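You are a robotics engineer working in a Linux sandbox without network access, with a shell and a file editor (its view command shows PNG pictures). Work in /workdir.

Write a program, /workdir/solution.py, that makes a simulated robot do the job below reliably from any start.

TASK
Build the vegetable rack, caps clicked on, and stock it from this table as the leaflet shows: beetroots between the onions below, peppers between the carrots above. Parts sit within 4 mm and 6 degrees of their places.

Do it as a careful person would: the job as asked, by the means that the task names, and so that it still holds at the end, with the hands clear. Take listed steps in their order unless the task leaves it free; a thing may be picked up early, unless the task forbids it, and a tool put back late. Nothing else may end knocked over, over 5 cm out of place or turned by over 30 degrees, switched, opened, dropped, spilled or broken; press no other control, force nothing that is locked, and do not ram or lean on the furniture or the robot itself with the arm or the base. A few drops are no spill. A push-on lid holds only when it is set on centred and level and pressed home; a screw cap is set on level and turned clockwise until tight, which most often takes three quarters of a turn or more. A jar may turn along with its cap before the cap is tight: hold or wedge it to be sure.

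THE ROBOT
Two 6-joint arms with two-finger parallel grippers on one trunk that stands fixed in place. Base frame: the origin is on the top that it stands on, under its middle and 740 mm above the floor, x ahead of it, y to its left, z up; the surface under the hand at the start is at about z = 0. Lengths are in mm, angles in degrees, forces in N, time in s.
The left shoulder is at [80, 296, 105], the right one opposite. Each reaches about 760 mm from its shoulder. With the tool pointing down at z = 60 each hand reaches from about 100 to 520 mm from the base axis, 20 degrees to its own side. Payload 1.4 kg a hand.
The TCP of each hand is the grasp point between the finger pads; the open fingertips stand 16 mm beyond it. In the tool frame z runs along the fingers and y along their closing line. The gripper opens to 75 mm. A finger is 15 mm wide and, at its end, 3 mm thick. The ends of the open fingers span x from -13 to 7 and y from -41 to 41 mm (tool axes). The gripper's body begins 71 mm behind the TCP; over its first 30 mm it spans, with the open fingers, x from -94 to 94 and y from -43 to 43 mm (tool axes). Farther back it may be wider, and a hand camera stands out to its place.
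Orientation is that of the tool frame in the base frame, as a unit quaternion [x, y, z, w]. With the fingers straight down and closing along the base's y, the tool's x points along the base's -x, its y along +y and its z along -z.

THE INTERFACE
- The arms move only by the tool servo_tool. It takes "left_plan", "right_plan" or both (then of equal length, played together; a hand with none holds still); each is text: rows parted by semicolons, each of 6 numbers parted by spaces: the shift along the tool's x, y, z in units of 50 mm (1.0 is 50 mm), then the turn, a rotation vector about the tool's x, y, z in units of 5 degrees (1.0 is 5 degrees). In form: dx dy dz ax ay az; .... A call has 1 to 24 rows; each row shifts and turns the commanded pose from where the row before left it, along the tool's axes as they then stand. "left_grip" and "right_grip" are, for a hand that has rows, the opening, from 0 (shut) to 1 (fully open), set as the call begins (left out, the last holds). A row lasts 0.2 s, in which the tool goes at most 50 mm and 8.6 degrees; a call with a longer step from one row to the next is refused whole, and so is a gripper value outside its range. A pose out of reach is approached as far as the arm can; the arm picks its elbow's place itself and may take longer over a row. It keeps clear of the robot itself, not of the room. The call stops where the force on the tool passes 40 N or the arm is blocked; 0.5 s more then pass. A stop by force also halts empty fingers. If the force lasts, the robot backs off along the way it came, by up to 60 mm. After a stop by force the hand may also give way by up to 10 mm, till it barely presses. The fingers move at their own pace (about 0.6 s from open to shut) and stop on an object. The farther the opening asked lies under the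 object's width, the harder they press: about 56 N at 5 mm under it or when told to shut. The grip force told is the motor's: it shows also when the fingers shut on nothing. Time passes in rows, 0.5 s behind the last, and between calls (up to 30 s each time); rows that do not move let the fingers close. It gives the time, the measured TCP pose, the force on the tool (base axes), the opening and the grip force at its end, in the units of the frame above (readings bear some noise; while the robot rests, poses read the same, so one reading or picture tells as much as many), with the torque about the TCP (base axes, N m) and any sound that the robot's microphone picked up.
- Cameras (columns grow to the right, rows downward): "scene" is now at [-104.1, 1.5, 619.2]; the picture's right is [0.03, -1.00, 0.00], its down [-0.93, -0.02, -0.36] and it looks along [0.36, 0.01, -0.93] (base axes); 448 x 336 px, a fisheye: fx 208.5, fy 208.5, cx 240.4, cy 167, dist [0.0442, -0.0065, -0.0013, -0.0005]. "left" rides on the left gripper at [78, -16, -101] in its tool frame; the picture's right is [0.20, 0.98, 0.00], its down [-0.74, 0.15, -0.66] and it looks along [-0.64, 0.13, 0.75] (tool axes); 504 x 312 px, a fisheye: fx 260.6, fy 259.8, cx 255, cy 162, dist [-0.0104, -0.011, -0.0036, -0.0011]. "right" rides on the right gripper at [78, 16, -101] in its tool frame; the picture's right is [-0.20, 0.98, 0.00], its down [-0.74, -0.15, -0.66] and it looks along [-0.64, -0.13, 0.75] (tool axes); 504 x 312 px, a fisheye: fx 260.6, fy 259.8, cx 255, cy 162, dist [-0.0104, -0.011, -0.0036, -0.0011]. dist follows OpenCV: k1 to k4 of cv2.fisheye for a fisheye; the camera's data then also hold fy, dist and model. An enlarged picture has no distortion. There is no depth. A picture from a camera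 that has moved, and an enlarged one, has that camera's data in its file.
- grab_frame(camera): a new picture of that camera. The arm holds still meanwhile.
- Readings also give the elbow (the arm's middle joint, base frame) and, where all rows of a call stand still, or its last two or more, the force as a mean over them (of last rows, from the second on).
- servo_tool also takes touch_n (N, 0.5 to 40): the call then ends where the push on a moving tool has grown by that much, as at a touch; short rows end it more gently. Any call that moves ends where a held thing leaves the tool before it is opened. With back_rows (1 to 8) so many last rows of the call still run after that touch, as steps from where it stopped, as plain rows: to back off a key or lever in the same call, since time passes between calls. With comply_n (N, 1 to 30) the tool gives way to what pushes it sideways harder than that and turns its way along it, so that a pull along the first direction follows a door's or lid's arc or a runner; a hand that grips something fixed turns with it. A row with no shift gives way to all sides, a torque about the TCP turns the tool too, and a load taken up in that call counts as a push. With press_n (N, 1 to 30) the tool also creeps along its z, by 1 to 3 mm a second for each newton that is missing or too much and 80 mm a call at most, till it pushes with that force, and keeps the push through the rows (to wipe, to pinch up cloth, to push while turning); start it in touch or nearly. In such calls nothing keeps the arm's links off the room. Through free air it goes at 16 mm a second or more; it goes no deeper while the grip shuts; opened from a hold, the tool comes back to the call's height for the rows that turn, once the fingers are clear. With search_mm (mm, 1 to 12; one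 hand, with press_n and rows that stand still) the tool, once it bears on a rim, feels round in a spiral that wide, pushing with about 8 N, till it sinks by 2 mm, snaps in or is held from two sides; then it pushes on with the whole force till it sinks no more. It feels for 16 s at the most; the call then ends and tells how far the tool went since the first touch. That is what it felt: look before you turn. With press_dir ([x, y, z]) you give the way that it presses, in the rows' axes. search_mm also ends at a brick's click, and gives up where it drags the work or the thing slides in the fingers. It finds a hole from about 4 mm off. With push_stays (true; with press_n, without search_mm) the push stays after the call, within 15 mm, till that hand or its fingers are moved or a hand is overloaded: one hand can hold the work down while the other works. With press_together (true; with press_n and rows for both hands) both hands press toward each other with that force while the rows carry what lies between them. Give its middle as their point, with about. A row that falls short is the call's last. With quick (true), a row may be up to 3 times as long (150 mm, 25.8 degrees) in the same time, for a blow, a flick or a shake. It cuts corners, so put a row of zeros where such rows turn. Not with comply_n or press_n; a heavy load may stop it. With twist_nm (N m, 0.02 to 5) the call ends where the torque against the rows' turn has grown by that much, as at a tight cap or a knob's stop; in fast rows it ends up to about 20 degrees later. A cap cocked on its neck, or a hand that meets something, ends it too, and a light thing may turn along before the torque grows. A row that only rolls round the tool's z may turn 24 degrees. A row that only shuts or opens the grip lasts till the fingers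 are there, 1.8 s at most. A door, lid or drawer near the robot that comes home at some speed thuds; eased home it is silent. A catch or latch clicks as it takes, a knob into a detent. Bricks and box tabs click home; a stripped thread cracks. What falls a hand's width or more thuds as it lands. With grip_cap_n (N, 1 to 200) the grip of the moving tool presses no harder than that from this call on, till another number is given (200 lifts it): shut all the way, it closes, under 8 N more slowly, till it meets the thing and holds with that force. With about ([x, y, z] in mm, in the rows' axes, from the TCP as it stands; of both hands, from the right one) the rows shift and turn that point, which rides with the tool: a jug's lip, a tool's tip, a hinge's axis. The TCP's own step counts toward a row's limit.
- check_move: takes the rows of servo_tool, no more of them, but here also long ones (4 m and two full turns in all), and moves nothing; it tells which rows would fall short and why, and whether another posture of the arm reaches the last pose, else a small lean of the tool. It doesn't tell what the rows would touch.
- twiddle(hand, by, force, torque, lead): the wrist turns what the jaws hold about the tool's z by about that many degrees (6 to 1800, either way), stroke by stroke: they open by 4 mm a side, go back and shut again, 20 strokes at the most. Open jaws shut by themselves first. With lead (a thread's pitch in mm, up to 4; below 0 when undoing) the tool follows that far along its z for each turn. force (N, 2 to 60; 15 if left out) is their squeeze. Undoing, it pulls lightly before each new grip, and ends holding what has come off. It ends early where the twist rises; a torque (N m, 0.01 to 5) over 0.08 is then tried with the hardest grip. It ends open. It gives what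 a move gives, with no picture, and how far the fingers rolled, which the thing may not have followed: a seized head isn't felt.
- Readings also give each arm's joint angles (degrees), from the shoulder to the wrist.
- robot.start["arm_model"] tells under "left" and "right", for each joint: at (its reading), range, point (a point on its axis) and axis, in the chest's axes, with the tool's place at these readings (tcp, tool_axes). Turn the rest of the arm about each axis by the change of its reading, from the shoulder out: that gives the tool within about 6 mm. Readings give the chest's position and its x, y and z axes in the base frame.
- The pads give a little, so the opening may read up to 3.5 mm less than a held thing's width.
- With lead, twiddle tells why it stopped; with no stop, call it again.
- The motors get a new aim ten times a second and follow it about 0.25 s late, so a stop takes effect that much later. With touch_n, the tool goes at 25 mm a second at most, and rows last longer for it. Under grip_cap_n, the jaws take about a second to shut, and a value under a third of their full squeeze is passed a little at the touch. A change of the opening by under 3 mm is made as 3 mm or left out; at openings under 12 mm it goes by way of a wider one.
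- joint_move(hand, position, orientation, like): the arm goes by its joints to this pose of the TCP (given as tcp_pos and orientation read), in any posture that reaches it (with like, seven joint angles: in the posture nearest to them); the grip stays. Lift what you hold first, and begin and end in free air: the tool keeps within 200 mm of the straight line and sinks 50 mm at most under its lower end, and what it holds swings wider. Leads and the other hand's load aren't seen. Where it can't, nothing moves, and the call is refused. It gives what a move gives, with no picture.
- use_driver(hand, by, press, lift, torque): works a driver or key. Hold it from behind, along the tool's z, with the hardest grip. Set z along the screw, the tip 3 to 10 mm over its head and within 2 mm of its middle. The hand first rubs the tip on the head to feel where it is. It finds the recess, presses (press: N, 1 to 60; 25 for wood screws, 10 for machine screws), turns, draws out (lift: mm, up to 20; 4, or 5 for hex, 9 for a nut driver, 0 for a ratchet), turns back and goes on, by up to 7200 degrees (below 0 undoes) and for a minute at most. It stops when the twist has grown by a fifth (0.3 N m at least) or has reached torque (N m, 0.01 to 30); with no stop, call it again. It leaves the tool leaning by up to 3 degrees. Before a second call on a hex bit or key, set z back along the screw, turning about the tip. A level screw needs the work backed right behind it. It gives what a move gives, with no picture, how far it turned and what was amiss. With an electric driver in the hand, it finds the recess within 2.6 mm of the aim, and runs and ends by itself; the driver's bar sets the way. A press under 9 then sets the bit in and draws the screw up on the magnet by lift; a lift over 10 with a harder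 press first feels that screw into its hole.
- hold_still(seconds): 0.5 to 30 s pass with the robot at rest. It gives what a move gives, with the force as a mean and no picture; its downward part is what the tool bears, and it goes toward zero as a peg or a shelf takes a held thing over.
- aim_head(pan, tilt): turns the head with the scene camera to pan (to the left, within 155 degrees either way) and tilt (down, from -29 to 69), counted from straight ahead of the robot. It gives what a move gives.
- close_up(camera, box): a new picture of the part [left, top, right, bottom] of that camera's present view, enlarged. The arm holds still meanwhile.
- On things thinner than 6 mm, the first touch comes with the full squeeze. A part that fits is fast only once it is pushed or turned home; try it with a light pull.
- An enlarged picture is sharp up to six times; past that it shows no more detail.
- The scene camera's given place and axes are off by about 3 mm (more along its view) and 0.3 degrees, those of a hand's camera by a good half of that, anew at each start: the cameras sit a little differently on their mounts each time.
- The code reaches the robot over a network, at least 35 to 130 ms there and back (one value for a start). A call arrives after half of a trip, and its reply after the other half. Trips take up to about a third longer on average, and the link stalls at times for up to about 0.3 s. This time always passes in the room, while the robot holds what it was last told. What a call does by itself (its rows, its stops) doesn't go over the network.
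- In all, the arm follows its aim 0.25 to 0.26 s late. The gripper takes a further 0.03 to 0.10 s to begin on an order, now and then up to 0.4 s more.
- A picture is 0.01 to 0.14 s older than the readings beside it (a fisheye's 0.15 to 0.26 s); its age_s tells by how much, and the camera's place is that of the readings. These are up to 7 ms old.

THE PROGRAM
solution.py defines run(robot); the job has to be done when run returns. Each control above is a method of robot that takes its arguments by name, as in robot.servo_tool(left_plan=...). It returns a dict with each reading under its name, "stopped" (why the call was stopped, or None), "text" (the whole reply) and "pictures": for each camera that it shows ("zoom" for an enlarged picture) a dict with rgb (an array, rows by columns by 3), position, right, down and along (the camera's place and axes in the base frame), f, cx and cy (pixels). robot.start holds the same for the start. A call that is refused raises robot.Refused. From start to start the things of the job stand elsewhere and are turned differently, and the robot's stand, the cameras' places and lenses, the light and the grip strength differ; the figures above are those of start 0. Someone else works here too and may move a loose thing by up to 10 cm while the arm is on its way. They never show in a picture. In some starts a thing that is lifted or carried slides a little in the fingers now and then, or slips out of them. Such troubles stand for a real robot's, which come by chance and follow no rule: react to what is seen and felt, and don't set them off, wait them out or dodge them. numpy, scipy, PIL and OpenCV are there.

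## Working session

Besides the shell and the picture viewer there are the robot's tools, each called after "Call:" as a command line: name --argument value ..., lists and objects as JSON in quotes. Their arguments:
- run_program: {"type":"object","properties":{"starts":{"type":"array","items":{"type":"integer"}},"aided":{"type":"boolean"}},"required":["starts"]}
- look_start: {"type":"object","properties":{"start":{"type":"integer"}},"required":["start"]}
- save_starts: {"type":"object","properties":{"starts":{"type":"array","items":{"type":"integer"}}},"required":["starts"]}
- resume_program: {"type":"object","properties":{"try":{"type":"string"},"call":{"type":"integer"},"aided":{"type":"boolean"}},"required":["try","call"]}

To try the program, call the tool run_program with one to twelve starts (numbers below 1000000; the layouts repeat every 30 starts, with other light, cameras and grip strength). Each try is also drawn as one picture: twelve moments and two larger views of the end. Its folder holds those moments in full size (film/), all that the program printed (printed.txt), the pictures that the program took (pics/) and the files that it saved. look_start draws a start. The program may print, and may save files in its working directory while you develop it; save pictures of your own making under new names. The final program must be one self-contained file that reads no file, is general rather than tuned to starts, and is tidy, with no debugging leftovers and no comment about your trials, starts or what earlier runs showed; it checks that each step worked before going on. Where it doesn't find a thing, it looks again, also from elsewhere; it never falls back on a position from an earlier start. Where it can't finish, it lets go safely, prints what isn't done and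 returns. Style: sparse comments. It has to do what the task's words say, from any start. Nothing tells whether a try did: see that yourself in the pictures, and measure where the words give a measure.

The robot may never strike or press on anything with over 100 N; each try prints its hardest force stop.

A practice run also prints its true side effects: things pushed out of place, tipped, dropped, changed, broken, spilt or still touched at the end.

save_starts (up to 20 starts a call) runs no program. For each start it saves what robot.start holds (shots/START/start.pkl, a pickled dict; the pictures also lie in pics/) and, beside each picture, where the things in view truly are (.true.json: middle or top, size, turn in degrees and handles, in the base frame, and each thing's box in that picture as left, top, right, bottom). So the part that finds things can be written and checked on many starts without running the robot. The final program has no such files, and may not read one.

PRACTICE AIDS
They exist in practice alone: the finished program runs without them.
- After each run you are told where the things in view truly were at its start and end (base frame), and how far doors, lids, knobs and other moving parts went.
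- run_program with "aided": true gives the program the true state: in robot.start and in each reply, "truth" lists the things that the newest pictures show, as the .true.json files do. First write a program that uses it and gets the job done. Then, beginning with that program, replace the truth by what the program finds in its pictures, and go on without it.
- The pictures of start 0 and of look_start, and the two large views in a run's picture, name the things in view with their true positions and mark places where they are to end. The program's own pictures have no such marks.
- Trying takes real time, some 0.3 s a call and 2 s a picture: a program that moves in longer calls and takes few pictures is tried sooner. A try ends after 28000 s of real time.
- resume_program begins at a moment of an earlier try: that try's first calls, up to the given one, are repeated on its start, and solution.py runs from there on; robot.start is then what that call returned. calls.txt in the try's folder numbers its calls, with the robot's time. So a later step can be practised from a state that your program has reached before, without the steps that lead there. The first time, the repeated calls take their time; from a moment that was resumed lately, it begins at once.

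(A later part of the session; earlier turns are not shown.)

```bash
cd /workdir; cat src/p6_job.py
```

```text
# --------------------------------------------------------------------- job

# Parts that are fitted: how far above its seat each engages, and the depths that it is lowered by.
FITS = {
    "post": (RIM - SEAT, (8, 16, 28, 42)),
    "yellow": (POST_LENGTH - SHOULDER, (10, 20, 32)),
    "cap": (POST_LENGTH - SHOULDER - RIM + RING_FOOT - CAP_GAP, (9,)),
}
LATE = ("cap", "carrot", "pepper")
SHORTFALLS = (0, 12, 20, 28, 38)  # A carrot may be laid this far short of its place and pushed the rest.
EASY, SETBACKS, STEPS = 9.0, 20, 150


class Transfer:
    """A way for an arm to carry a thing to a slot."""

    def __init__(self, thing, slot, arm=None, pick=None, place=None):
        self.thing, self.slot, self.arm, self.pick, self.place = thing, slot, arm, pick, place
        self.cost, self.grip = np.inf if place is None else place.cost, None


def cheapest(options):
    return min(options, key=lambda option: option.cost)


class Job:
    def __init__(self, robot):
        self.robot = robot
        self.arms = [Arm(robot, "left"), Arm(robot, "right")]
        self.table = Table(robot, self.arms)
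        self.rng = np.random.default_rng(0)
        self.plan = None
        self.hunted = self.cleared = False
        self.unchecked, self.flips = None, (0, 180)

    # Getting about

    def unfold(self):
        for arm in self.arms:
            tool = shift(*arm.pose[:3, 3] + (0, 0, 140)) @ facing(0, 50)
            arm.slide(tool, 30)
            arm.anchor()
            arm.swing(PARK)
        self.robot.aim_head(**HEAD)

    def travel(self, arm, angles, opening=None):
        self.park(self.arms[arm is self.arms[0]])
        if arm.adrift:
            arm.anchor()
        for waypoint in Router(arm, self.table.space(arm), max(arm.opening, opening or 0), self.rng).route(angles):
            arm.refuge = arm.angles
            arm.swing(waypoint, 32 if arm.held else 45, opening=opening)
        arm.refuge = None

    def park(self, arm):
        if np.abs(arm.angles - PARK).max() > 6:
            self.travel(arm, PARK)

    def recover(self):
        """Backs out of whatever the hands were at, and surveys the table."""
        for arm in self.arms:
            if arm.held and not fits_between(arm.held.kind, arm.opening):
                self.table.forget(arm.held)
                arm.held = None
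            if not arm.held and arm.reply[arm.name + "_grasp_force"] > 5:
                arm.fingers(arm.opening + 12)
            refuge, arm.refuge = arm.refuge, None
            if refuge is not None:
                arm.sore.append(arm.angles)
                arm.swing(refuge, 14)
            if arm.adrift:
                arm.anchor()
        for arm in self.arms:
            self.park(arm)
        self.table.survey()
        self.hunted, self.unchecked = False, None

    # Looking with the hands

    def sight(self, arm, basket):
        """Looks at a basket from the head and from the hand, to learn where the arm truly is."""
        watched = self.table.watch(basket)
        shot, shape, matched = self.table.view_of(arm.look(), basket), SHAPES[basket.kind], 0
        if shot.seen_share(shape, basket.pose) > 0.2 and watched is not False:
            cover = carried(shot.doubt, shot.pose, basket.pose)
            shot.doubt = np.zeros((6, 6))
            start, _, _ = shot.locate(shape, basket.pose, cover)
            pose, cover, matched = shot.fit(shape, start, np.diag([30, 30, 30, 9, 9, 9.0]) ** 2, reaches=(3, 2, 2))
        if matched > 0.5:
            camera = basket.pose @ inv(pose) @ shot.pose
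            arm.learn(arm.raw, camera, carried(cover + np.diag([0.3, 0.3, 0.1, 0.03, 0.03, 0.1]) ** 2, pose, camera))
        elif watched is False:
            raise Setback(f"the {basket.kind} basket is not where it was")

    def viewpoints(self, arm, target, count):
        """Joint angles from which the hand's camera looks toward a point, with room to spare."""
        bearing, pitch, lean, reach, down = self.rng.uniform(
            (-60, 25, -25, 190, -12), (60, 100, 25, 300, 12), (count, 5)).T
        radial = target - arm.foot[:3, 3]
        cameras = facing(np.degrees(np.arctan2(radial[1], radial[0])) + bearing, pitch, lean) @ arm.mount
        cameras[:, :3, 3] = target - reach[:, None] * (cameras @ turn("x", down))[:, :3, 2]
        angles = arm.angles_for(cameras @ inv(arm.mount))
        angles = angles[(arm.leeway(angles) > 8) & (angles[:, 2] > 30) & (np.abs(angles[:, 4] - 90) < 45)]
        if len(angles):
            margin = 60 if not arm.views else 35 if len(arm.views) < 3 else 20
            angles = angles[clearance(arm, self.table.space(arm), angles, WIDEST) > margin]
        return angles

    def calibrate(self, arm):
        baskets = [self.table.yellow, self.table.green]
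        while len(arm.views) < 6 and arm.outings < 12:
            arm.outings += 1
            options = []
            for basket in baskets:
                for angles in self.viewpoints(arm, basket.place + (0, 0, 30), 400)[:40]:
                    rates, noise = arm.camera_slopes(arm.raw_for(angles))
                    gain = np.linalg.slogdet(noise + np.diag([1, 1, 1, 0.2, 0.2, 0.2]) ** 2
                                             + rates @ arm.error_cover @ rates.T)[1]
                    way = norm(angles - arm.angles)
                    options.append((gain - way / 150 - 3 * (way < 20), angles, basket))
            if options:
                _, angles, basket = max(options, key=lambda option: option[0])
                self.travel(arm, angles)
                self.sight(arm, basket)

    @property
    def ready_arms(self):
        return [arm for arm in self.arms if len(arm.views) >= 3]

    def hunt(self):
        """Looks for missing things with the hands' cameras, first where the head can't see."""
        table, self.hunted = self.table, True
        points = grid(np.arange(100, 600, 40), np.arange(-800, table.holder.place[1] + 100, 40), [16])
        space = table.space(self.arms[0])
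        points = points[space.gaps(points[:, None], [0]).min(1) > 0]
        worth = np.array([1 + 20 * table.hidden(Thing("cap", shift(*point[:2]))) for point in points], float)
        for _ in range(10):
            if not any(map(table.missing, RESTS)):
                return
            options = []
            for arm, target in itertools.product(self.ready_arms, self.rng.choice(points, 8, p=worth / worth.sum())):
                for angles in self.viewpoints(arm, target, 100)[:3]:
                    arm.lens.pose = arm.camera_at(arm.raw_for(angles), arm.errors)
                    seen = arm.lens.shows(arm.lens.pixels(points), 25) & (norm(points - arm.lens.eye, axis=1) < 400)
                    seen[seen] = space.sight_gap(arm.lens.eye, points[seen]) > 0
                    options.append((worth[seen].sum(), arm, angles, seen))
            if options:
                _, arm, angles, seen = max(options, key=lambda option: option[0])
                self.travel(arm, angles, WIDEST)
                table.admit(table.spot(arm.look(), table.area))
                worth[seen] *= 0.1
        table.phantoms.clear()

    # Choosing

    def goals(self, thing, slot, space):
        """The poses that a thing may be given at a slot, and what speaks against each."""
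        if slot.kind == "yellow":
            return slot.pose @ turn("z", np.array([0, 180])), 0
        poses, costs, load = slot.pose[None], 0, LOADS[slot.kind]
        if slot.kind == "carrot" and slot.base:
            placed = [other for other in self.table.things if other.kind == "carrot" and other.base]
            flip, short = grid([180 * (other.local[2, 2] < 0) for other in placed[:1]] or self.flips, SHORTFALLS).T
            poses = slot.pose @ shift(y=-np.sign(slot.local[1, 3]) * short) @ turn("x", flip)
            costs = np.array([way and 4 + way / 20 + self.push_for(thing, pose, slot).cost / 4
                              for pose, way in zip(poses, short)])
        if slot.kind in VEGETABLES:
            costs = np.where(space.gaps(apply(poses, load[:, :3]), load[:, 3]).min(1) > -6, costs, np.inf)
        return poses, costs

    def transfers(self, thing, slots, start=None):
        """For each slot, the best way to carry a thing there from where it is or from start."""
        options = [[Transfer(thing, slot)] for slot in slots]
        for arm in self.ready_arms:
            space = self.table.space(arm, thing)
            starts = picks(arm, space, start or thing)
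            costs = np.array([[pick.cost] for pick in starts])
            for slot, ways in zip(slots, options):
                goals, extras = self.goals(thing, slot, space)
                ends = places(arm, space, thing.kind, goals, HANDLING[thing.kind].grips, costs + extras)
                ways += [Transfer(thing, slot, arm, pick, place) for pick, place in zip(starts, ends)]
        return [cheapest(ways) for ways in options]

    def pairings(self, slots):
        """The best way to share out the loose things among slots, as one transfer for each."""
        ways = [self.transfers(thing, slots) for thing in self.table.loose(slots[0].kind)]
        costs = np.reshape([min(way.cost, 25) for row in ways for way in row], (-1, len(slots)))
        return [ways[row][column] for row, column in zip(*linear_sum_assignment(costs))]

    def detour(self, thing, slot):
        """The best transfer of a thing to a free spot from which it can go on to the slot."""
        spots = self.table.free_spots(thing)
        ways = sorted(self.transfers(thing, [spots[k] for k in self.rng.permutation(len(spots))[:40]]),
                      key=lambda way: way.cost)
        with self.table.imagined(slot.kind):
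            for way in ways:
                if np.isfinite(way.cost):
                    way.cost += self.transfers(thing, [slot], way.slot)[0].cost
        return cheapest(ways + [Transfer(thing, None)])

    def clearing(self):
        """A transfer that saves a thing from being walled in by the rack, or turns it round, if one is needed."""
        for kind in LATE:
            options = []
            with self.table.imagined(kind):
                for flip in self.flips[:2 if kind == "carrot" else 1]:
                    either, self.flips = self.flips, (flip,)
                    ways, self.flips = self.pairings(self.table.open_slots(kind)), either
                    options.append((sum(min(way.cost, 25) for way in ways), flip, ways))
            _, flip, ways = min(options)
            if kind == "carrot":
                self.flips = (flip,)
            for direct in ways:
                way = self.detour(direct.thing, direct.slot) if direct.cost > EASY else direct
                if way.cost < direct.cost - 1:
                    return way
        self.cleared = True
        return None

    def choose(self, slots):
        """The next transfer. Where parts get in each other's way, the hardest of the slots goes first."""
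        kind = slots[0].kind
        things = self.table.loose(kind)
        if not things:
            raise Setback(f"a {kind} is not to be found")
        ways = self.pairings(slots) if kind in LATE else [
            cheapest(ways) for ways in zip(*(self.transfers(thing, slots) for thing in things))]
        way = max(ways, key=lambda way: way.cost)
        if kind in LATE and (kind != "carrot" or way.cost > 2 * EASY):
            way = cheapest(ways)
        if way.cost > 2 * EASY:
            way = cheapest([way] + [self.detour(thing, way.slot) for thing in things[:2]])
        if not np.isfinite(way.cost):
            raise Setback(f"no way to move a {kind}")
        return way

    # Taking

    def recheck(self, arm, thing):
        """Finds a thing again with the hand that hovers over it."""
        shot = arm.look(thing.points if thing.kind == "cap" else None, 80)
        self.table.notice(shot, thing.place)
        if not self.table.track(shot, thing) and not self.table.watch(thing):
            self.table.forget(thing)
            self.table.phantoms.append(thing.pose)
            raise Setback(f"the {thing.kind} is not where it was")

    def take(self, plan):
        arm, thing, pick, handling = plan.arm, plan.thing, plan.pick, HANDLING[plan.thing.kind]
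        grip, planned = inv(pick.tool) @ pick.pose, thing.pose
        self.travel(arm, arm.angles_for(pick.hover), handling.wide)
        self.recheck(arm, thing)
        if norm(step_between(planned, thing.pose)) > 12:
            return
        pose = thing.pose @ inv(planned) @ pick.pose
        tool = pose @ inv(grip)
        arm.refuge = arm.angles
        arm.slide(stepped(tool, 0.35 * step_between(pick.tool, pick.hover)))
        arm.slide(tool, 8)
        arm.settle(tool, within=1.5)
        arm.fingers(0, grip_cap_n=handling.squeeze)
        if not fits_between(thing.kind, arm.opening):
            self.table.forget(thing)
            raise Setback(f"the fingers missed the {thing.kind}")
        thing.rest_on(None)
        arm.held, arm.grip, self.plan = thing, inv(arm.pose) @ pose, plan
        arm.grip[1, 3] = grip[1, 3]
        plan.grip, tool = arm.grip, arm.pose
        raised = shift(z=handling.lift) @ tool
        arm.refuge = arm.angles_for(raised)
        arm.slide(raised, 12)
        if (raised - arm.pose)[2, 3] > 7 + 2 * WEIGHTS[thing.kind]:
            arm.slide(tool, 8)
            self.let_go(arm, pick)
            raise Setback(f"something came along with the {thing.kind}")

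    # Placing

    def gauge(self, arm, basket):
        """Finds where the held thing is, from the hand and the head; returns the doubt in that."""
        thing, tool, shot = arm.held, arm.pose, arm.look()
        thing.pose = tool @ self.plan.grip
        sigmas = (2.5, 0.8, 2.5, 0.3, 0.3, 0.3) if thing.kind in PLUMP else (3.5, 0.7, 3.5, 1, 2.5, 1)
        cover = carried(spread(tool, sigmas), tool, thing.pose)
        cover = inv(inv(cover) + np.diag([0, 0, 1 / 2.5, 0, 0, 0]) ** 2)
        view, pose = self.table.view_of(shot, thing), thing.pose
        view.doubt = np.diag([0.5, 0.5, 0.5, 0.08, 0.08, 0.08]) ** 2
        seen, left, matched = view.locate(SHAPES[thing.kind], pose, cover)
        if matched > 0.6:
            pose, cover = seen, left
        view, doubt = self.table.view_of(shot, basket), carried(shot.doubt, shot.pose, basket.pose)
        view.doubt = np.zeros((6, 6))
        seen, left, matched = view.locate(SHAPES[basket.kind], basket.pose, doubt)
        if matched > 0.5:
            pose, doubt = basket.pose @ inv(seen) @ pose, left
        thing.pose = pose
        cover = cover + carried(doubt, basket.pose, pose) + np.diag([0.4, 0.4, 0.4, 0.1, 0.1, 0.1]) ** 2
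        self.table.track(self.table.look(np.vstack([thing.points, thing.points - (0, 0, 20)])), thing, cover)
        arm.grip = inv(arm.pose) @ thing.pose
        return cover

    def set_down(self, arm, basket, goal):
        self.gauge(arm, basket)
        if arm.held.kind in PLUMP:
            goal = shift(*goal[:3, 3] - (arm.pose @ arm.grip)[:3, 3]) @ arm.pose @ arm.grip
        tool = goal @ inv(arm.grip)
        arm.slide(shift(z=14) @ tool, 10)
        arm.slide(shift(z=4) @ tool, 4)
        arm.settle(shift(z=4) @ tool, arm.grip[:3, 3], 0.8)
        arm.slide(shift(z=-1) @ tool, 3)

    def seat(self, arm, basket, local):
        """Lowers the held part into or onto its seat, trying a little to each side if it meets the rim."""
        entry, arm.clicks = FITS[arm.held.kind][0], 0
        for aside in (0, 0, 2.5, -2.5, 4.5, -4.5):
            for _ in range(4):
                cover = self.gauge(arm, basket)
                goal = shift(*aside * np.linalg.eigh(cover[:2, :2])[1][:, 1]) @ basket.pose @ local
                over = shift(z=entry + 5) @ goal
                miss = norm(step_between(over, arm.pose @ arm.grip) * (1, 1, 0.3, 0.7, 0.7, 1))
                arm.settle(over @ inv(arm.grip), arm.grip[:3, 3], 0.7)
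                if miss < 2:
                    break
            try:
                if self.lower(arm, basket, goal):
                    return
            except Setback:
                # A part that is well engaged would pull the rack along if it were lifted.
                if arm.clicks or (arm.pose @ arm.grip)[2, 3] < goal[2, 3] + entry - 15:
                    return
                raise
            arm.swing(arm.refuge, 8)
            self.sight(arm, basket)
        raise Setback(f"the {arm.held.kind} doesn't go home")

    def lower(self, arm, basket, goal):
        """Whether the held part goes down to its seat."""
        kind = arm.held.kind
        entry, depths = FITS[kind]
        for depth in depths:
            arm.slide(shift(z=entry - depth) @ goal @ inv(arm.grip), 3)
            reached = goal[2, 3] + entry - (arm.pose @ arm.grip)[2, 3]
            if reached < 0.55 * depth:
                break
        if reached < min(0.55 * depths[-1], 10):
            return False
        if kind == "yellow":
            self.gauge(arm, basket)
            return apply(arm.pose @ arm.grip, np.c_[LUGS, np.zeros(4)])[:, 2].max() < goal[2, 3] + 15
        return kind == "post" or self.press(arm, goal)

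    def press(self, arm, goal):
        """Bears down on the held cap; tells whether it clicked."""
        tool = goal @ inv(arm.grip)
        for force in (6, 12, 16, 20, 25, 30):
            if not arm.clicks:
                arm.lean(tool, force, goal[:3, 3])
        arm.lean(tool, 0, goal[:3, 3])
        return arm.clicks > 0

    def let_go(self, arm, place):
        thing, handling = arm.held, HANDLING[arm.held.kind]
        thing.pose = arm.pose @ arm.grip
        away = stepped(arm.pose, step_between(place.tool, place.hover))
        arm.held, arm.refuge = None, arm.angles_for(away)
        arm.fingers(arm.opening + handling.loose - handling.width + 1.5)
        arm.slide(away, 12)
        arm.refuge = None

    def destination(self, back=False):
        """Where the held thing can go with the grip that it has: to its slot, another one, or back."""
        arm, thing, pick = self.plan.arm, self.plan.thing, self.plan.pick
        space, grips = self.table.space(arm), (inv(pick.pose) @ pick.tool)[None]
        slots = self.table.open_slots(thing.kind) if self.plan.slot.base else [self.plan.slot]
        slots = [] if back else sorted(slots, key=lambda slot: slot is not self.plan.slot)
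        for slot in slots + [Thing(thing.kind, pick.pose)] + self.table.free_spots(thing):
            goals, extras = self.goals(thing, slot, space)
            place = places(arm, space, thing.kind, goals, grips, extras)[0]
            if np.isfinite(place.cost):
                return slot, place
        raise Setback(f"no place for the {thing.kind}")

    def deliver(self, slot, place):
        arm, thing, basket = self.plan.arm, self.plan.thing, slot.base
        local = inv(slot.pose) @ place.pose
        self.travel(arm, arm.angles_for(shift(z=HANDLING[thing.kind].drop) @ place.tool))
        if basket:
            self.sight(arm, basket)
        arm.refuge = arm.angles
        slot.tries += 1
        if thing.kind in FITS and basket:
            self.seat(arm, basket, slot.local @ local)
        else:
            self.set_down(arm, basket or self.table.green, shift(*slot.allowance) @ slot.pose @ local)
        self.let_go(arm, place)
        thing.rest_on(slot if basket else None)
        self.unchecked = thing.kind
        for other in self.table.things:
            if other.base and other.kind != thing.kind:
                other.base.mends = max(other.base.mends, 3)
        if thing.kind in FITS and basket:
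            thing.local = np.eye(4)
            self.inspect(arm, thing)
        elif thing.kind in RESTS:
            self.table.lay(thing)
            self.recheck(arm, thing)

    def inspect(self, arm, part):
        cover = np.diag([1.5, 1.5, 1.5, 1, 1, 1]) ** 2
        seen = self.table.track(self.table.look(part.points), part, cover)
        if seen is False and not self.table.track(arm.look(), part, cover) or misfit(part, part.base) > 1.2:
            self.table.forget(part)
            raise Setback(f"the {part.kind} doesn't sit right")
        if part.kind != "yellow":
            part.local = np.eye(4)

    def mend(self, thing):
        """Brings a vegetable closer to its place, by a push or by setting it down anew."""
        slot = thing.base
        slot.mends += 1
        if thing.kind == "carrot" and abs(thing.local[1, 3]) > max(2.5, 1.2 * abs(thing.local[2, 3])):
            push = self.push_for(thing, thing.pose, slot)
            if np.isfinite(push.cost):
                return self.nudge(push)
        way = self.transfers(thing, [slot])[0]
        if way.cost < 2 * EASY:
            if distance(thing.pose, slot.pose) < 8:
                slot.allowance = slot.allowance + 0.35 * (slot.place - thing.place) * (1, 1, 0)
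            self.take(way)

    def push_for(self, carrot, pose, slot):
        """The best way to push a carrot sideways from a pose to its slot."""
        flip = turn("x", 180 * (pose[:3, 2] @ slot.pose[:3, 2] < 0))
        way = slot.pose[:3, 1] * np.sign(slot.pose[:3, 1] @ (slot.place - pose[:3, 3]))
        starts, ends = shift(*-6 * way) @ pose @ PUSHES, shift(*2 * way) @ slot.pose @ flip @ PUSHES
        options = [Transfer(carrot, slot)]
        for arm in self.ready_arms:
            space, costs = self.table.space(arm, carrot), np.where(ends[:, :3, 0] @ way > 0.3, 0, np.inf)
            for tools, weight in ((starts, 1), (ends, 1), (shift(z=25) @ starts, 0.3), (shift(z=50) @ starts, 0.3)):
                costs = strain(arm, space, tools, PUSH_OPENING, costs, weight)
            k = costs.argmin()
            visit = Visit(slot.pose @ flip, ends[k], shift(*-8 * way + (0, 0, 4)) @ ends[k], costs[k])
            options.append(Transfer(carrot, slot, arm, Visit(pose, starts[k], shift(z=50) @ starts[k], 0), visit))
        return cheapest(options)

    def nudge(self, push):
        arm, start, end = push.arm, push.pick, push.place
        self.travel(arm, arm.angles_for(start.hover), PUSH_OPENING)
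        self.sight(arm, push.slot.base)
        arm.refuge = arm.angles
        arm.slide(start.tool, 8)
        arm.settle(start.tool)
        arm.slide(end.tool, 2)
        arm.insist(end.tool)
        arm.slide(end.hover, 4)
        arm.swing(arm.refuge, 12)
        arm.refuge, push.thing.pose, self.unchecked = None, end.pose, "carrot"

    # The whole job

    def advance(self):
        """Takes the next step; tells whether the job is done."""
        table = self.table
        kind = next((slot.kind for slot in table.open_slots()), None)
        for arm in self.arms:
            self.calibrate(arm)
        if any(arm.held for arm in self.arms):
            self.deliver(*self.destination())
        elif self.unchecked not in (None, kind):
            self.recover()
        elif not self.hunted and any(map(table.missing, RESTS)):
            self.hunt()
        elif table.astray(2.5 if self.unchecked else 0):
            self.mend(table.astray(2.5 if self.unchecked else 0)[0])
        elif kind:
            self.take(kind == "post" and not self.cleared and self.clearing() or self.choose(table.open_slots(kind)))
        else:
            return True
        return False

    def work(self, unsure=True):
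        """Tells whether the job got done."""
        setbacks = 0
        for _ in range(STEPS):
            try:
                if unsure:
                    self.recover()
                unsure = False
                if self.advance():
                    return True
            except (Setback, self.robot.Refused) as setback:
                print("Looking again:", setback)
                unsure, setbacks = True, setbacks + 1
                if setbacks == SETBACKS:
                    break
        return False

    def give_up(self):
        """Sets down what a hand still holds, clears the hands and tells what is left to do."""
        for _ in range(3):
            with contextlib.suppress(Setback, self.robot.Refused):
                self.recover()
                if not any(arm.held for arm in self.arms):
                    break
                self.deliver(*self.destination(back=True))
        left = [slot.kind for slot in self.table.open_slots()]
        print("Not done:", ", ".join(f"{left.count(kind)} x {kind}" for kind in dict.fromkeys(left)) or "last check")


def run(robot):
    job = Job(robot)
    job.unfold()
    if not job.work():
        job.give_up()
```

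```bash
cd /workdir; cat src/p3_arm.py src/p5_table.py
```

```text
# -------------------------------------------------------------------- arms

LOW = np.array([-148, -88, 2, -88, 25, -118.0])
HIGH = np.array([173, 118, 175, 88, 155, 118.0])
PARK = np.array([22, -38, 93, -2, 90, 0.0])
FRICTION = np.array([0.25, 0.55, 0.5, 0.28, 0.42, 0.4])
STIFFNESS = np.array([80, 80, 80, 10, 10, 10.0])
PLAY = np.array([0.17, 0.1, 0.1, 0.1, 0.1, 0.1])
WIDEST = 75.0

# An arm's errors: joint offsets, a step of its foot, a step of its camera, sag per N m in three joints.
USUAL_ERRORS = np.r_[np.zeros(10), -0.6, np.zeros(7), 0.06, 0.07, 0.4]
ERROR_SIGMAS = np.r_[[0.9] * 3, [3.2] * 3, [3.5] * 3, [0.4] * 3, [1.8] * 3, [0.2] * 3, 0.04, 0.03, 0.22]


def balls(radius, *axes):
    centres = grid(*axes)
    return np.c_[centres, np.full(len(centres), radius)]


def bead_line(a, b, radius, count):
    return np.c_[np.linspace(a, b, count), np.full(count, radius)]


# The robot as groups of balls (x, y, z, radius). A finger's y counts from its pad.
FINGER = np.vstack([balls(thick / 2, xs, [thick / 2], [z]) for z, thick, xs in (
    (14.5, 3, (-5, 0, 5.5)), (8, 5.5, (-10, -3, 4)), (-1, 8.5, (-17, -7, 3)), (-12, 12, (-25, -12, 1)),
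    (-24, 16, (-34, -18, -1)), (-37, 21, (-45, -24, -3.5)), (-52, 28, (-85, -59, -33, -7)))])
SPOKES = unit(grid(*[(-1, 0, 1)] * 3))
LINKS = (
    (0, bead_line((0, 0, 100), (0, 0, 264), 48, 4)),
    (1, bead_line((0, 0, 0), (50, 0, 50), 46, 2)),
    (1, bead_line((50, 0, 60), (245, 0, 60), 44, 5)),
    (2, np.array([(-40, 0, 15, 42), (0, 0, 0, 36), (0, 0, 45, 36), (0, 0, 78, 35)])),
    (3, balls(33, [-44], [0], (-108, -138))),
    (3, balls(14, (-81, -56, -31, -7), (-35, -12, 12, 35), [-74])),
)


def chain(side, angles):
    """Frames of the upper arm, forearm, wrist and tool, counted from the arm's foot."""
    a = np.moveaxis(angles, -1, 0)
    upper = turn("z", -side * a[0]) @ shift(20, 0, 105) @ turn("y", a[1])
    fore = upper @ shift(z=264) @ turn("y", a[2] - 90)
    wrist = fore @ shift(245, 0, 60) @ turn("y", a[3]) @ shift(x=74)
    hand = wrist @ turn("z", side * (a[4] - 90)) @ turn("x", -side * a[5])
    return upper, fore, wrist, hand @ shift(166.3, 0, -44) @ turn("y", 90)


def solve(side, pose):
    """Joint angles for a tool pose counted from the arm's foot; nan out of reach."""
    hand = pose @ turn("y", -90) @ shift(-166.3, 0, 44)
    x, y, z = np.moveaxis(hand[..., :3, 3], -1, 0)
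    bearing = np.degrees(np.arctan2(y, x))
    local = turn("z", -bearing) @ hand
    pitch = np.arctan2(-local[..., 2, 0], local[..., 0, 0])
    yaw = np.degrees(np.arcsin(np.clip(local[..., 1, 0], -1, 1)))
    roll = np.degrees(np.arctan2(-local[..., 1, 2], local[..., 1, 1]))
    out, up = np.hypot(x, y) - 20 - 74 * np.cos(pitch), z - 105 + 74 * np.sin(pitch)
    reach = np.hypot(out, up)
    cosine = (264 ** 2 + reach ** 2 - 245 ** 2 - 60 ** 2) / (2 * 264 * reach)
    lean = np.arctan2(out, up) - np.arccos(np.where(np.abs(cosine) < 1, cosine, np.nan))
    fore = np.arctan2(60, 245) - np.arctan2(up - 264 * np.cos(lean), out - 264 * np.sin(lean))
    lean, fore, pitch = np.degrees([lean, fore, pitch])
    return np.stack([-side * bearing, lean, fore - lean + 90, pitch - fore, 90 + side * yaw, -side * roll], -1)


def facing(bearing, pitch, lean=0.0):
    """A tool orientation: pitch 90 points down, lean tips the fingers' closing line."""
    return turn("z", bearing) @ turn("x", lean) @ turn("y", np.add(pitch, 90))


def sag(raw, errors):
    wrist = 1.45 * np.cos(np.radians(raw[..., 1:4].sum(-1) - 90))
    elbow = wrist + 5.5 * np.cos(np.radians(raw[..., 1:3].sum(-1) - 104))
    shoulder = elbow + 8.9 * np.sin(np.radians(raw[..., 1]))
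    bent = np.stack([shoulder, elbow, wrist], -1) * errors[..., 18:]
    return errors[..., :6] + bent @ np.eye(6)[1:4]


def camera_pose(picture):
    pose = shift(*picture["position"])
    pose[:3, :3] = Rotation.from_matrix(np.c_[picture["right"], picture["down"], picture["along"]]).as_matrix()
    return pose


def eased(count):
    share = np.arange(1, count + 1) / count
    return share - 0.8 * np.sin(2 * np.pi * share) / (2 * np.pi)


class Arm:
    """One arm. Raw angles are the motors' readings; all other angles and poses are true ones."""

    def __init__(self, robot, name):
        self.robot, self.name = robot, name
        self.side = 1 if name == "left" else -1
        self.nominal_foot = shift(60, 300 * self.side)
        self.views, self.outings, self.sore = [], 0, []
        self.held = self.grip = self.refuge = None
        self.clicks, self.lags = 0, np.array([-FRICTION, FRICTION])
        self.aim = self.read(robot.start)
        self.adrift = True
        # The fingertips are read nearly right as they start, so the errors must offset each other there.
        gain = np.eye(len(ERROR_SIGMAS))
        gain[6:9] -= slopes(lambda errors: self.tool_at(self.raw, errors), USUAL_ERRORS)[:3]
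        gain[6:9, 6:9] = np.eye(3)
        self.errors, self.error_cover = gain @ USUAL_ERRORS, gain * ERROR_SIGMAS ** 2 @ gain.T
        self.usual, self.prior = self.errors, inv(self.error_cover)
        picture = robot.start["pictures"][name]
        self.mount, self.lens = inv(self.aim) @ camera_pose(picture), Shot(picture, None, None)
        stalk = bead_line((-15, 0, -115), self.mount[:3, 3] + (7, 0, -10), 13, 6)
        self.groups = [*LINKS, (3, stalk[:-1]), (3, np.array([[*stalk[-1, :3], 24]]))]

    def read(self, reply):
        pose = shift(*reply[self.name + "_tcp_pos"])
        pose[:3, :3] = Rotation.from_quat(reply[self.name + "_orientation"]).as_matrix()
        told = np.delete(reply[self.name + "_joint angles"], 2)
        solved = solve(self.side, inv(self.nominal_foot) @ pose)
        self.raw = np.where(np.abs(solved - told) < 1, (solved + told) / 2, told)
        self.opening = reply[self.name + "_opening"]
        self.force = np.array(reply[self.name + "_ft_force"])
        self.reply = reply
        self.clicks += "snap" in reply["text"] or "click" in reply["text"]
        return pose

    # The model

    @property
    def foot(self):
        return stepped(self.nominal_foot, self.errors[6:12])

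    @property
    def angles(self):
        return self.raw + sag(self.raw, self.errors)

    @property
    def pose(self):
        return self.pose_at(self.angles)

    def pose_at(self, angles):
        return self.foot @ chain(self.side, angles)[3]

    def angles_for(self, pose):
        return solve(self.side, inv(self.foot) @ pose)

    def raw_for(self, angles):
        return angles - sag(angles - sag(angles, self.errors), self.errors)

    def leeway(self, angles):
        raw = self.raw_for(angles)
        return np.nan_to_num(np.minimum(raw - LOW, HIGH - raw).min(-1), nan=-90)

    def pressing(self, angles, force):
        """The aims with which the TCP bears down with a force."""
        heights = self.pose_at(angles[:, None] + np.eye(7, 6))[..., 2, 3]
        return angles + np.degrees(np.degrees(heights[:, 6:] - heights[:, :6]) * force / 1000 / STIFFNESS)

    def tool_at(self, raw, errors):
        return stepped(self.nominal_foot, errors[..., 6:12]) @ chain(self.side, raw + sag(raw, errors))[3]

    def camera_at(self, raw, errors):
        return self.tool_at(raw, errors) @ stepped(self.mount, errors[..., 12:18])

    def camera_slopes(self, raw):
        """How the errors show in the camera's pose, and what the joints' play adds to it."""
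        rates = slopes(lambda errors: self.camera_at(raw, errors), self.errors)
        play = rates[:, :6] * PLAY
        return rates, play @ play.T + np.diag([0.3, 0.3, 0.3, 0.05, 0.05, 0.05]) ** 2

    def learn(self, raw, camera, cover):
        """Refits the errors with one more camera pose that is known from a picture."""
        self.views.append((raw, camera, cover))
        for _ in range(3):
            info, pull = self.prior, self.prior @ (self.usual - self.errors)
            for raw, camera, cover in self.views[-40:] + self.views[:-40][:8]:
                rates, noise = self.camera_slopes(raw)
                miss = step_between(self.camera_at(raw, self.errors), camera)
                weight = inv(noise + cover)
                if len(self.views) > 5:
                    weight /= 1 + miss @ weight @ miss / 40
                info, pull = info + rates.T @ weight @ rates, pull + rates.T @ weight @ miss
            self.error_cover = inv(info)
            self.errors = self.errors + self.error_cover @ pull

    def body(self, angles, opening):
        """The arm's groups of balls in the world."""
        frames = [self.foot @ frame for frame in chain(self.side, angles)]
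        finger = FINGER + (0, opening / 2, 0, 0)
        groups = self.groups + [(3, finger), (3, finger * (1, -1, 1, 1))]
        return [(apply(frames[k], group[:, :3]), group[:, 3]) for k, group in groups]

    def hulls(self, margin):
        return [(centres[:, None] + (radii[:, None, None] + margin) * SPOKES).reshape(-1, 3)
                for centres, radii in self.body(self.angles, self.opening)]

    # Moving

    def play(self, raws, opening=None, **options):
        """Runs through raw angles, one to a row."""
        poses = self.nominal_foot @ chain(self.side, np.clip(raws, LOW, HIGH))[3]
        if opening is not None:
            options[self.name + "_grip"] = float(np.clip(opening / WIDEST, 0, 1))
        for first in range(0, len(poses), 24):
            part = poses[first:first + 24]
            steps = step_between(np.eye(4), inv(np.concatenate([[self.aim], part[:-1]])) @ part)
            rows = ";".join(" ".join(f"{value:.5f}" for value in row) for row in steps / np.repeat([50, 5], 3))
            now = self.read(self.robot.servo_tool(**{self.name + "_plan": rows}, **options))
            self.aim = part[-1]
            if self.reply["stopped"]:
                self.aim, self.adrift = now, True
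                raise Setback(self.reply["stopped"])
            if "out of reach" in self.reply["text"]:
                self.adrift = True
                raise Setback("the arm fell short")

    def aimed(self):
        return solve(self.side, inv(self.nominal_foot) @ self.aim)

    def anchor(self):
        """Makes the robot's aim known again; the arm has to be in free air."""
        try:
            self.read(self.robot.joint_move(hand=self.name, position=self.aim[:3, 3].tolist(),
                                            orientation=Rotation.from_matrix(self.aim[:3, :3]).as_quat().tolist()))
            self.adrift = False
        except self.robot.Refused:
            pass

    def follow(self, path, pace, **options):
        """Goes along path(share), a curve of raw angles, in rows of at most pace mm."""
        count = 2
        while True:
            raws = path(np.r_[0, eased(count)][:, None])
            if np.isnan(raws).any():
                raise Setback("out of reach")
            poses = chain(self.side, raws)[3]
            steps = step_between(poses[:-1], poses[1:])
            if max(norm(steps[:, :3], axis=1).max() / pace, norm(steps[:, 3:], axis=1).max() / 7.5) <= 1:
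                break
            if count == 23:
                self.follow(lambda share: path(share / 2), pace, **options)
                return self.follow(lambda share: path(0.5 + share / 2), pace, **options)
            count += 1
        self.play(np.vstack([raws[1:], raws[-1]]), **options)

    def swing(self, angles, pace=45, **options):
        self.lags = (self.lags + (-FRICTION, FRICTION)) / 2
        start, end = self.aimed(), self.raw_for(angles) + self.lead()
        self.follow(lambda share: start + share * (end - start), pace, **options)

    def lead(self, force=(0, 0, 0), at=None):
        """How far the joints' aims must lead so that the hand bears its load and pushes with force at a point."""
        loads = [(self.pose[:3, 3] if at is None else at, force)]
        if self.held:
            loads.append(((self.pose @ self.grip)[:3, 3], (0, 0, WEIGHTS[self.held.kind])))
        rates = slopes(self.pose_at, self.angles)
        torque = sum(np.degrees(rates[:3].T @ push) + rates[3:].T @ np.cross(point - self.pose[:3, 3], push)
                     for point, push in loads)
        return np.degrees(torque / 1000 / STIFFNESS)

    def lag(self, sense):
        """How far the joints trail their aims as they turn backward (-1) or forward (1)."""
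        return self.lags[0] + (self.lags[1] - self.lags[0]) * (sense + 1) / 2

    def slide(self, pose, pace=14):
        """Moves the tool in a straight line."""
        start = self.pose
        step = step_between(start, pose)
        before = self.aimed() - self.raw
        ends = self.angles_for(stepped(start, np.array([[0.7], [1]]) * step))
        after = self.lead() + self.lag(np.tanh((ends[1] - ends[0]) / 0.08))

        def path(share):
            return self.raw_for(self.angles_for(stepped(start, share * step))) + before + share * (after - before)

        self.follow(path, pace)

    def settle(self, pose, point=(0, 0, 0), within=1.0, tries=5):
        """Creeps up on a pose in free air, learning the lags, until a point of the tool is close enough."""
        goal = self.raw_for(self.angles_for(pose))
        for attempt in range(tries):
            miss = apply(pose, [point])[0] - apply(self.pose, [point])[0]
            if norm(miss * (1, 1, 0.4)) < within:
                break
            if attempt and norm(miss) > 12:
                self.adrift = True
                raise Setback("the hand is held up")
            sense = np.sign(goal - self.raw) * (np.abs(goal - self.raw) > 0.09)
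            self.swing_raw(goal + self.lead() + self.lag(sense), 5)
            gains = np.where(sense == [[-1], [1]], 0.8, 0.25) * np.abs(sense)
            self.lags = np.clip(self.lags + gains * np.clip(goal - self.raw, -0.5, 0.5), -1.6, 1.6)

    def insist(self, pose):
        """Adds to the aim what the tool still lacks of a pose, against a light resistance."""
        goal = self.raw_for(self.angles_for(pose))
        for _ in range(4):
            if distance(pose, self.pose) > 1.2:
                self.swing_raw(self.aimed() + 0.6 * np.clip(goal - self.raw, -1.2, 1.2), 2)

    def swing_raw(self, end, pace=3):
        start = self.aimed()
        self.follow(lambda share: start + share * (end - start), pace)

    def lean(self, pose, force, point):
        """Aims at a pose and bears down on a point with a force, without pushing it sideways."""
        self.swing_raw(self.raw_for(self.angles_for(pose)) + self.lead((0, 0, -force), point), 8)

    def fingers(self, opening, **options):
        self.play([self.aimed()], opening, **options)
        self.play([self.aimed()])

    def look(self, points=None, margin=25):
        """A picture from the hand's camera, enlarged round points if there are any."""
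        self.lens.pose = self.camera_at(self.raw, self.errors)
        if points is None:
            picture = self.robot.grab_frame(camera=self.name)["pictures"][self.name]
        else:
            picture = self.robot.close_up(camera=self.name, box=self.lens.box(points, margin))["pictures"]["zoom"]
< truncated lines 321-435 >
...floor_at(thing.place + (0, 0, 10))) @ spin @ rest

    def astray(self, least):
        """The vegetables that are too far off their places and worth another try."""
        return [thing for thing in self.things if thing.kind in VEGETABLES and thing.base
                and misfit(thing, thing.base) > max(least, LIMITS[thing.base.mends])]

    def free_spots(self, thing):
        """Slots on the bare table or tray where a thing could wait."""
        if thing.kind not in RESTS:
            return []
        space = Space(self.room[1:-1] + [part for other in self.things if other is not thing for part in other.solids()])
        spots, load = [], LOADS[thing.kind]
        headings = (0, 90, 180, 270) if tilt(RESTS[thing.kind][0][0]) > 45 else (0,)
        for x, y, angle in grid(np.arange(160, 540, 60), np.arange(-750, self.holder.place[1], 60), headings):
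            floor = self.floor_at((x, y, 10))
            spot = Thing(thing.kind, shift(x, y, floor) @ turn("z", angle) @ RESTS[thing.kind][0][0])
            free = space.gaps(apply(spot.pose, load[:, :3])[None], load[:, 3]).min() > 30
            if free and self.support((x, y, 10)) in (None, self.tray):
                spots.append(spot)
        return spots

    @contextlib.contextmanager
    def imagined(self, kind):
        """For a while, the table as it will be when the turn of a kind of things comes."""
        before = [(thing, thing.base, thing.local) for thing in self.parts]
        for slot in self.open_slots():
            if slot.kind == kind:
                break
            for thing in self.loose(slot.kind)[:1]:
                thing.base, thing.local = slot, np.eye(4)
        yield
        for thing, base, local in before:
            thing.base, thing.local = base, local

    # Pictures

    def look(self, points=None, margin=8):
        """A picture from the head, enlarged round points if there are any."""
        if points is None:
            picture = self.robot.grab_frame(camera="scene")["pictures"]["scene"]
        else:
            picture = self.robot.close_up(camera="scene", box=self.overview.box(points, margin))["pictures"]["zoom"]
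        pose = camera_pose(picture)
        shot = Shot(picture, pose if self.correction is None else self.correction @ pose, self.doubt)
        shot = shot.without([hull for arm in self.arms for hull in arm.hulls(3)])
        if points is None:
            self.overview = shot
        return shot

    def view_of(self, shot, thing):
        """The picture without what stands in front of a thing."""
        points = thing.points
        far, low = np.percentile(norm((points - shot.eye)[:, :2], axis=1), 90), points[:, 2].min()
        parts = [apply(arm.pose @ arm.grip, SHAPES[arm.held.kind].points) for arm in self.arms
                 if arm.held not in (None, thing)]
        for other in self.things:
            if other is thing:
                continue
            hulls = [other.points]
            if other.kind in LUG_HULLS:
                hulls = apply(other.pose, LUG_HULLS[other.kind])
                eye, middle = apply(inv(other.pose), [shot.eye, points.mean(0)])
                parts += [apply(other.pose, hull) for normal, offset, hull in SCREENS
                          if low < other.place[2] + RIM - 5
                          and ((eye @ normal > offset) != (middle @ normal > offset) or middle[2] < 0)]
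            alike = SHAPES[other.kind].colour == SHAPES[thing.kind].colour
            parts += [hull for hull in hulls
                      if alike or hull[:, 2].max() > low + 4 and norm((hull.mean(0) - shot.eye)[:2]) < far]
        return shot.tinted(self.green.points).without(parts)

    def track(self, shot, thing, cover=None):
        """Moves a thing to where the picture shows it: True if it does, None if the place is hidden."""
        shot, shape = self.view_of(shot, thing), SHAPES[thing.kind]
        pose, _, matched = shot.locate(shape, thing.pose, freedom(thing) if cover is None else cover)
        if matched > 0.45:
            thing.pose = pose
            return True
        return False if shot.seen_share(shape, thing.pose) > 0.4 else None

    def watch(self, thing):
        return self.track(self.look(thing.points), thing)

    # The survey

    def find_part(self, kind, size, cover, floors=(0,)):
        """Pose and covariance of a basket or the holder, wherever it stands."""
        shape, frames, overview = SHAPES[kind], [], self.overview
        if kind == "holder":
            overview = overview.without([apply(self.yellow.pose, 1.04 * SHAPES["yellow"].points)])
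        for floor in floors:
            plan = overview.plan(shape.colour, floor + 0.55 * shape.points[:, 2].max(), TABLE_AREA, 4)
            frames += [(*frame_of(patch), floor) for patch in patches(*plan, 3)]
        frames.sort(key=lambda frame: abs(frame[1] - size[0]) + 2 * abs(frame[2] - size[1]))
        x, y, angle = grid(span(72, 3), span(27, 3), span(12, 2)).T
        steps, best = shift(x, y) @ turn("z", angle), (None, None, 0)
        for frame, _, _, floor in frames[:3]:
            start = levelled(frame, floor)
            start, _ = overview.search(shape, start, start @ steps, (4, 9))
            shot = self.look(apply(start, shape.points), 14)
            start, _ = shot.search(shape, start, start @ steps, (3, 7))
            best = max(best, shot.fit(shape, start, cover), key=lambda fit: fit[2])
            if best[2] > 0.7:
                break
        if best[2] < 0.45:
            raise Setback(f"the {kind} part is not to be seen")
        return best[:2]

    def level_camera(self):
        """Corrects the head camera's pose so that the baskets lie flat on the table."""
        loose = np.diag([8, 8, 8, 1, 1, 3.0]) ** 2
        found = [self.find_part(kind, (290, 190), loose) for kind in ("green", "yellow")]
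        camera = self.overview.pose
        info, pull = np.diag(np.repeat([4.0, 0.3], 3) ** -2), np.zeros(6)
        for pose, cover in found:
            rates = slopes(lambda step: stepped(camera, step) @ inv(camera) @ pose, np.zeros(6))[2:5]
            weight = inv(cover[2:5, 2:5] + np.diag([0.2, 0.08, 0.08]) ** 2)
            info += rates.T @ weight @ rates
            pull += rates.T @ weight @ step_between(pose, levelled(pose, 0))[2:5]
        self.correction = stepped(camera, np.linalg.solve(info, pull)) @ inv(camera)
        self.overview.pose = self.correction @ camera
        self.green.pose, self.yellow.pose = (levelled(self.correction @ pose, 0) for pose, _ in found)
        self.holder.pose = self.find_part("holder", (250, 75), FLAT)[0]

    def find_baskets(self):
        def move(basket, pose):
            flip = abs(step_between(basket.pose, pose)[5]) > 90
            basket.pose = pose @ turn("z", 180 * flip)

        if self.watch(self.green) is False:
            move(self.green, self.find_part("green", (290, 190), FLAT)[0])
        if self.yellow in self.things and not self.watch(self.yellow):
            slot = next(slot for slot in self.slots if slot.kind == "yellow")
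            pose = self.find_part("yellow", (290, 190), FLAT, (0, slot.place[2]))[0]
            self.yellow.rest_on(slot if distance(pose, slot.pose) < 6 else None)
            if self.stacked:
                self.yellow.local = np.eye(4)
            move(self.yellow, pose)

    def find_tray(self):
        share, points = self.overview.plan("wicker", 10, TABLE_AREA, 4)
        offsets = np.stack(np.broadcast_arrays(span(240, 4)[:, None], span(240, 4), 0), -1)
        best = 0.5
        for angle in np.arange(0, 180, 1.5):
            beyond = (np.abs(apply(turn("z", -angle), offsets)[..., :2]) - (162, 138)).max(-1)
            inner, outer = (beyond < 0) & (beyond > -60), (beyond > 0) & (beyond < 20)
            scores = cv2.filter2D(share, -1, inner / inner.sum() - outer / outer.sum(), borderType=cv2.BORDER_CONSTANT)
            if scores.max() > best:
                best, place = scores.max(), points.reshape(-1, 3)[scores.argmax()]
                self.tray = Thing("tray", shift(*place[:2]) @ turn("z", angle))

    def find_room(self):
        """The walls, the leaflet that leans at the back, and what stands beyond the holder."""
        warmth, points = self.overview.plan("warmth", 0, ((400, 900), (-750, 500)), 5)
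        x, y = points[..., 0], points[..., 1]
        limit = 0.4 * np.percentile(warmth[(abs(x - 640) < 40) & (y > -100)], 30) + 0.6 * np.median(warmth[x > 800])
        ends = np.where((cv2.medianBlur(warmth.astype(np.float32), 3) < limit) & (x < 780), x, 0).max(0)
        wall = np.percentile(ends[y[0] > -100], 75)
        covered = np.convolve(ends < wall - 90, np.ones(30) / 30, "valid") > 0.95
        edge = np.flatnonzero(covered)[-1] + 29 if covered.any() else 29
        foot = np.percentile(ends[max(edge - 60, 0):edge - 2], 70)
        side = min(thing.place[1] for thing in self.things) - 80
        self.room = [
            solid(shift(z=-50), (2000, 2000, 50)), rod((0, 0, 0), (-170, 0, 600), 55),
            solid(shift(wall + 100), (105, 2000, 2000)), solid(shift(y=side - 100), (2000, 100, 2000)),
            solid(shift(foot, y[0, edge] - 215) @ turn("y", 30) @ shift(20, 0, 150), (20, 225, 150)),
            solid(shift(400, self.holder.place[1] + 245, 40), (280, 200, 40))]
        if self.tray is not None:
            self.room += self.tray.solids()[::-1]

    @property
    def area(self):
        return (0, 600), (TABLE_AREA[1][0], self.holder.place[1] + 120)

    def spot(self, shot, area):
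        """The loose things that a picture shows, wherever they rest."""
        caps = [thing.points for thing in self.things if thing.kind == "cap" and thing.base]
        shot, found = shot.tinted(self.green.points).without(caps), []
        levels = [(shot.without([self.yellow.points] * self.stacked), 2, area)]
        if self.stacked:
            levels.append((shot, self.yellow.place[2] + FLOOR, np.add.outer(self.yellow.place[:2], (-140, 140))))
        for (view, floor, region), kind in itertools.product(levels, RESTS):
            if kind == "cap":
                view = view.without([thing.points for thing in found + self.things if thing.kind in BALLS])
            for pose, score in detect(view, kind, floor, region):
                if kind in BALLS and purple_kind(view, pose) != kind:
                    continue
                ray, below = pose[:3, 3] - shot.eye, self.floor_at(pose[:3, 3] + (0, 0, 5))
                if abs(below - floor) < 10 and ray[2] < -0.45 * norm(ray):
                    found.append(Thing(kind, shift(*ray * (below - floor) / ray[2]) @ pose, score=score))
        return found

    def notice(self, shot, centre):
        """Corrects the loose things near centre where a picture from a hand clearly shows them elsewhere."""
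        found = self.spot(shot, np.add.outer(centre[:2], (-140, 140)))
        for kind in RESTS:
            things, sights = self.loose(kind), [seen for seen in found if seen.kind == kind]
            ways = np.reshape([distance(a.pose, b.pose) for a in things for b in sights], (len(things), len(sights)))
            for a, b in zip(*linear_sum_assignment(np.minimum(ways, 35))):
                if 7 < ways[a, b] < 35 and sights[b].score > things[a].score - 0.1:
                    things[a].pose, things[a].score = sights[b].pose, sights[b].score

    def admit(self, found):
        """Takes in the likeliest of the things found, as many as the job has."""
        def merit(thing):
            return thing.score - 0.15 * sum(distance(thing.pose, pose) < 15 for pose in self.phantoms)

        for thing in sorted(found, key=merit, reverse=True):
            apart = all(gap_between(thing, other) > -8 for other in self.parts[1:])
            if apart and merit(thing) > 0.5 and self.missing(thing.kind):
                self.parts.append(thing)
                for slot in sorted(self.open_slots(thing.kind), key=lambda slot: misfit(thing, slot))[:1]:
                    if misfit(thing, slot) < (11 if thing.kind in VEGETABLES and slot.tries else 1):
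                        thing.rest_on(slot)

    def find_loose(self):
        overview = self.overview.tinted(self.green.points)
        marks = [patch for colour in ("purple", "pepper", "orange", "red")
                 for patch in patches(*overview.plan(colour, 15, self.area, 2.5))]
        found = []
        while marks:
            pixels = overview.pixels(np.array([mark.mean(0) for mark in marks]))
            near = (np.abs(pixels[:, None] - pixels) < 36).all(-1)
            group = near[near.sum(1).argmax()]
            found += self.spot(self.look(np.vstack(list(itertools.compress(marks, group))), 14), self.area)
            marks = list(itertools.compress(marks, ~group))
        return found

    def find_posts(self):
        """The posts that stand in the holder or in the sockets."""
        found = []
        for poses in ([self.holder.pose @ shift(x, 0, HOLDER_FLOOR) for x in HOLDER_PLACES],
                      [slot.pose for slot in self.open_slots("post") if slot.tries]):
            posts = [Thing("post", pose) for pose in poses]
            if posts:
                shot = self.look(np.vstack([post.points for post in posts]))
                for post in posts:
                    steps = grid(span(3, 1), span(3, 1), *[[0]] * 4)
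                    post.score = shot.search(SHAPES["post"], post.pose, stepped(post.pose, steps))[1] + 0.15
                found += posts
        return found

    def hidden(self, thing):
        """Whether the head is unable to see the place of a thing."""
        return bool(self.view_of(self.overview, thing).seen_share(SHAPES[thing.kind], thing.pose) < 0.6)

    def survey(self):
        """Finds everything anew that the head can see; the arms have to be out of the way."""
        self.look()
        if self.correction is None:
            self.level_camera()
        self.find_baskets()
        if self.open_slots("post") and self.watch(self.holder) is False:
            self.holder.pose = self.find_part("holder", (250, 75), FLAT)[0]
        unseen = []
        for thing in self.things[2:]:
            if thing is self.yellow:
                continue
            if thing.base is None:
                thing.score = min(thing.score, 0.72)
                unseen += [thing] * self.hidden(thing)
                self.forget(thing)
            elif thing.kind != "cap" and (thing.base.base is self.yellow or not self.stacked):
                if self.watch(thing) is False or misfit(thing, thing.base) > (1.5 if thing.kind == "post" else 11):
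                    self.forget(thing)
                elif thing.kind == "post":
                    thing.local = np.eye(4)
        if not self.room:
            self.find_tray()
        self.admit(self.find_loose() + (self.find_posts() if self.missing("post") else []) + unseen)
        if not self.room:
            self.find_room()
```

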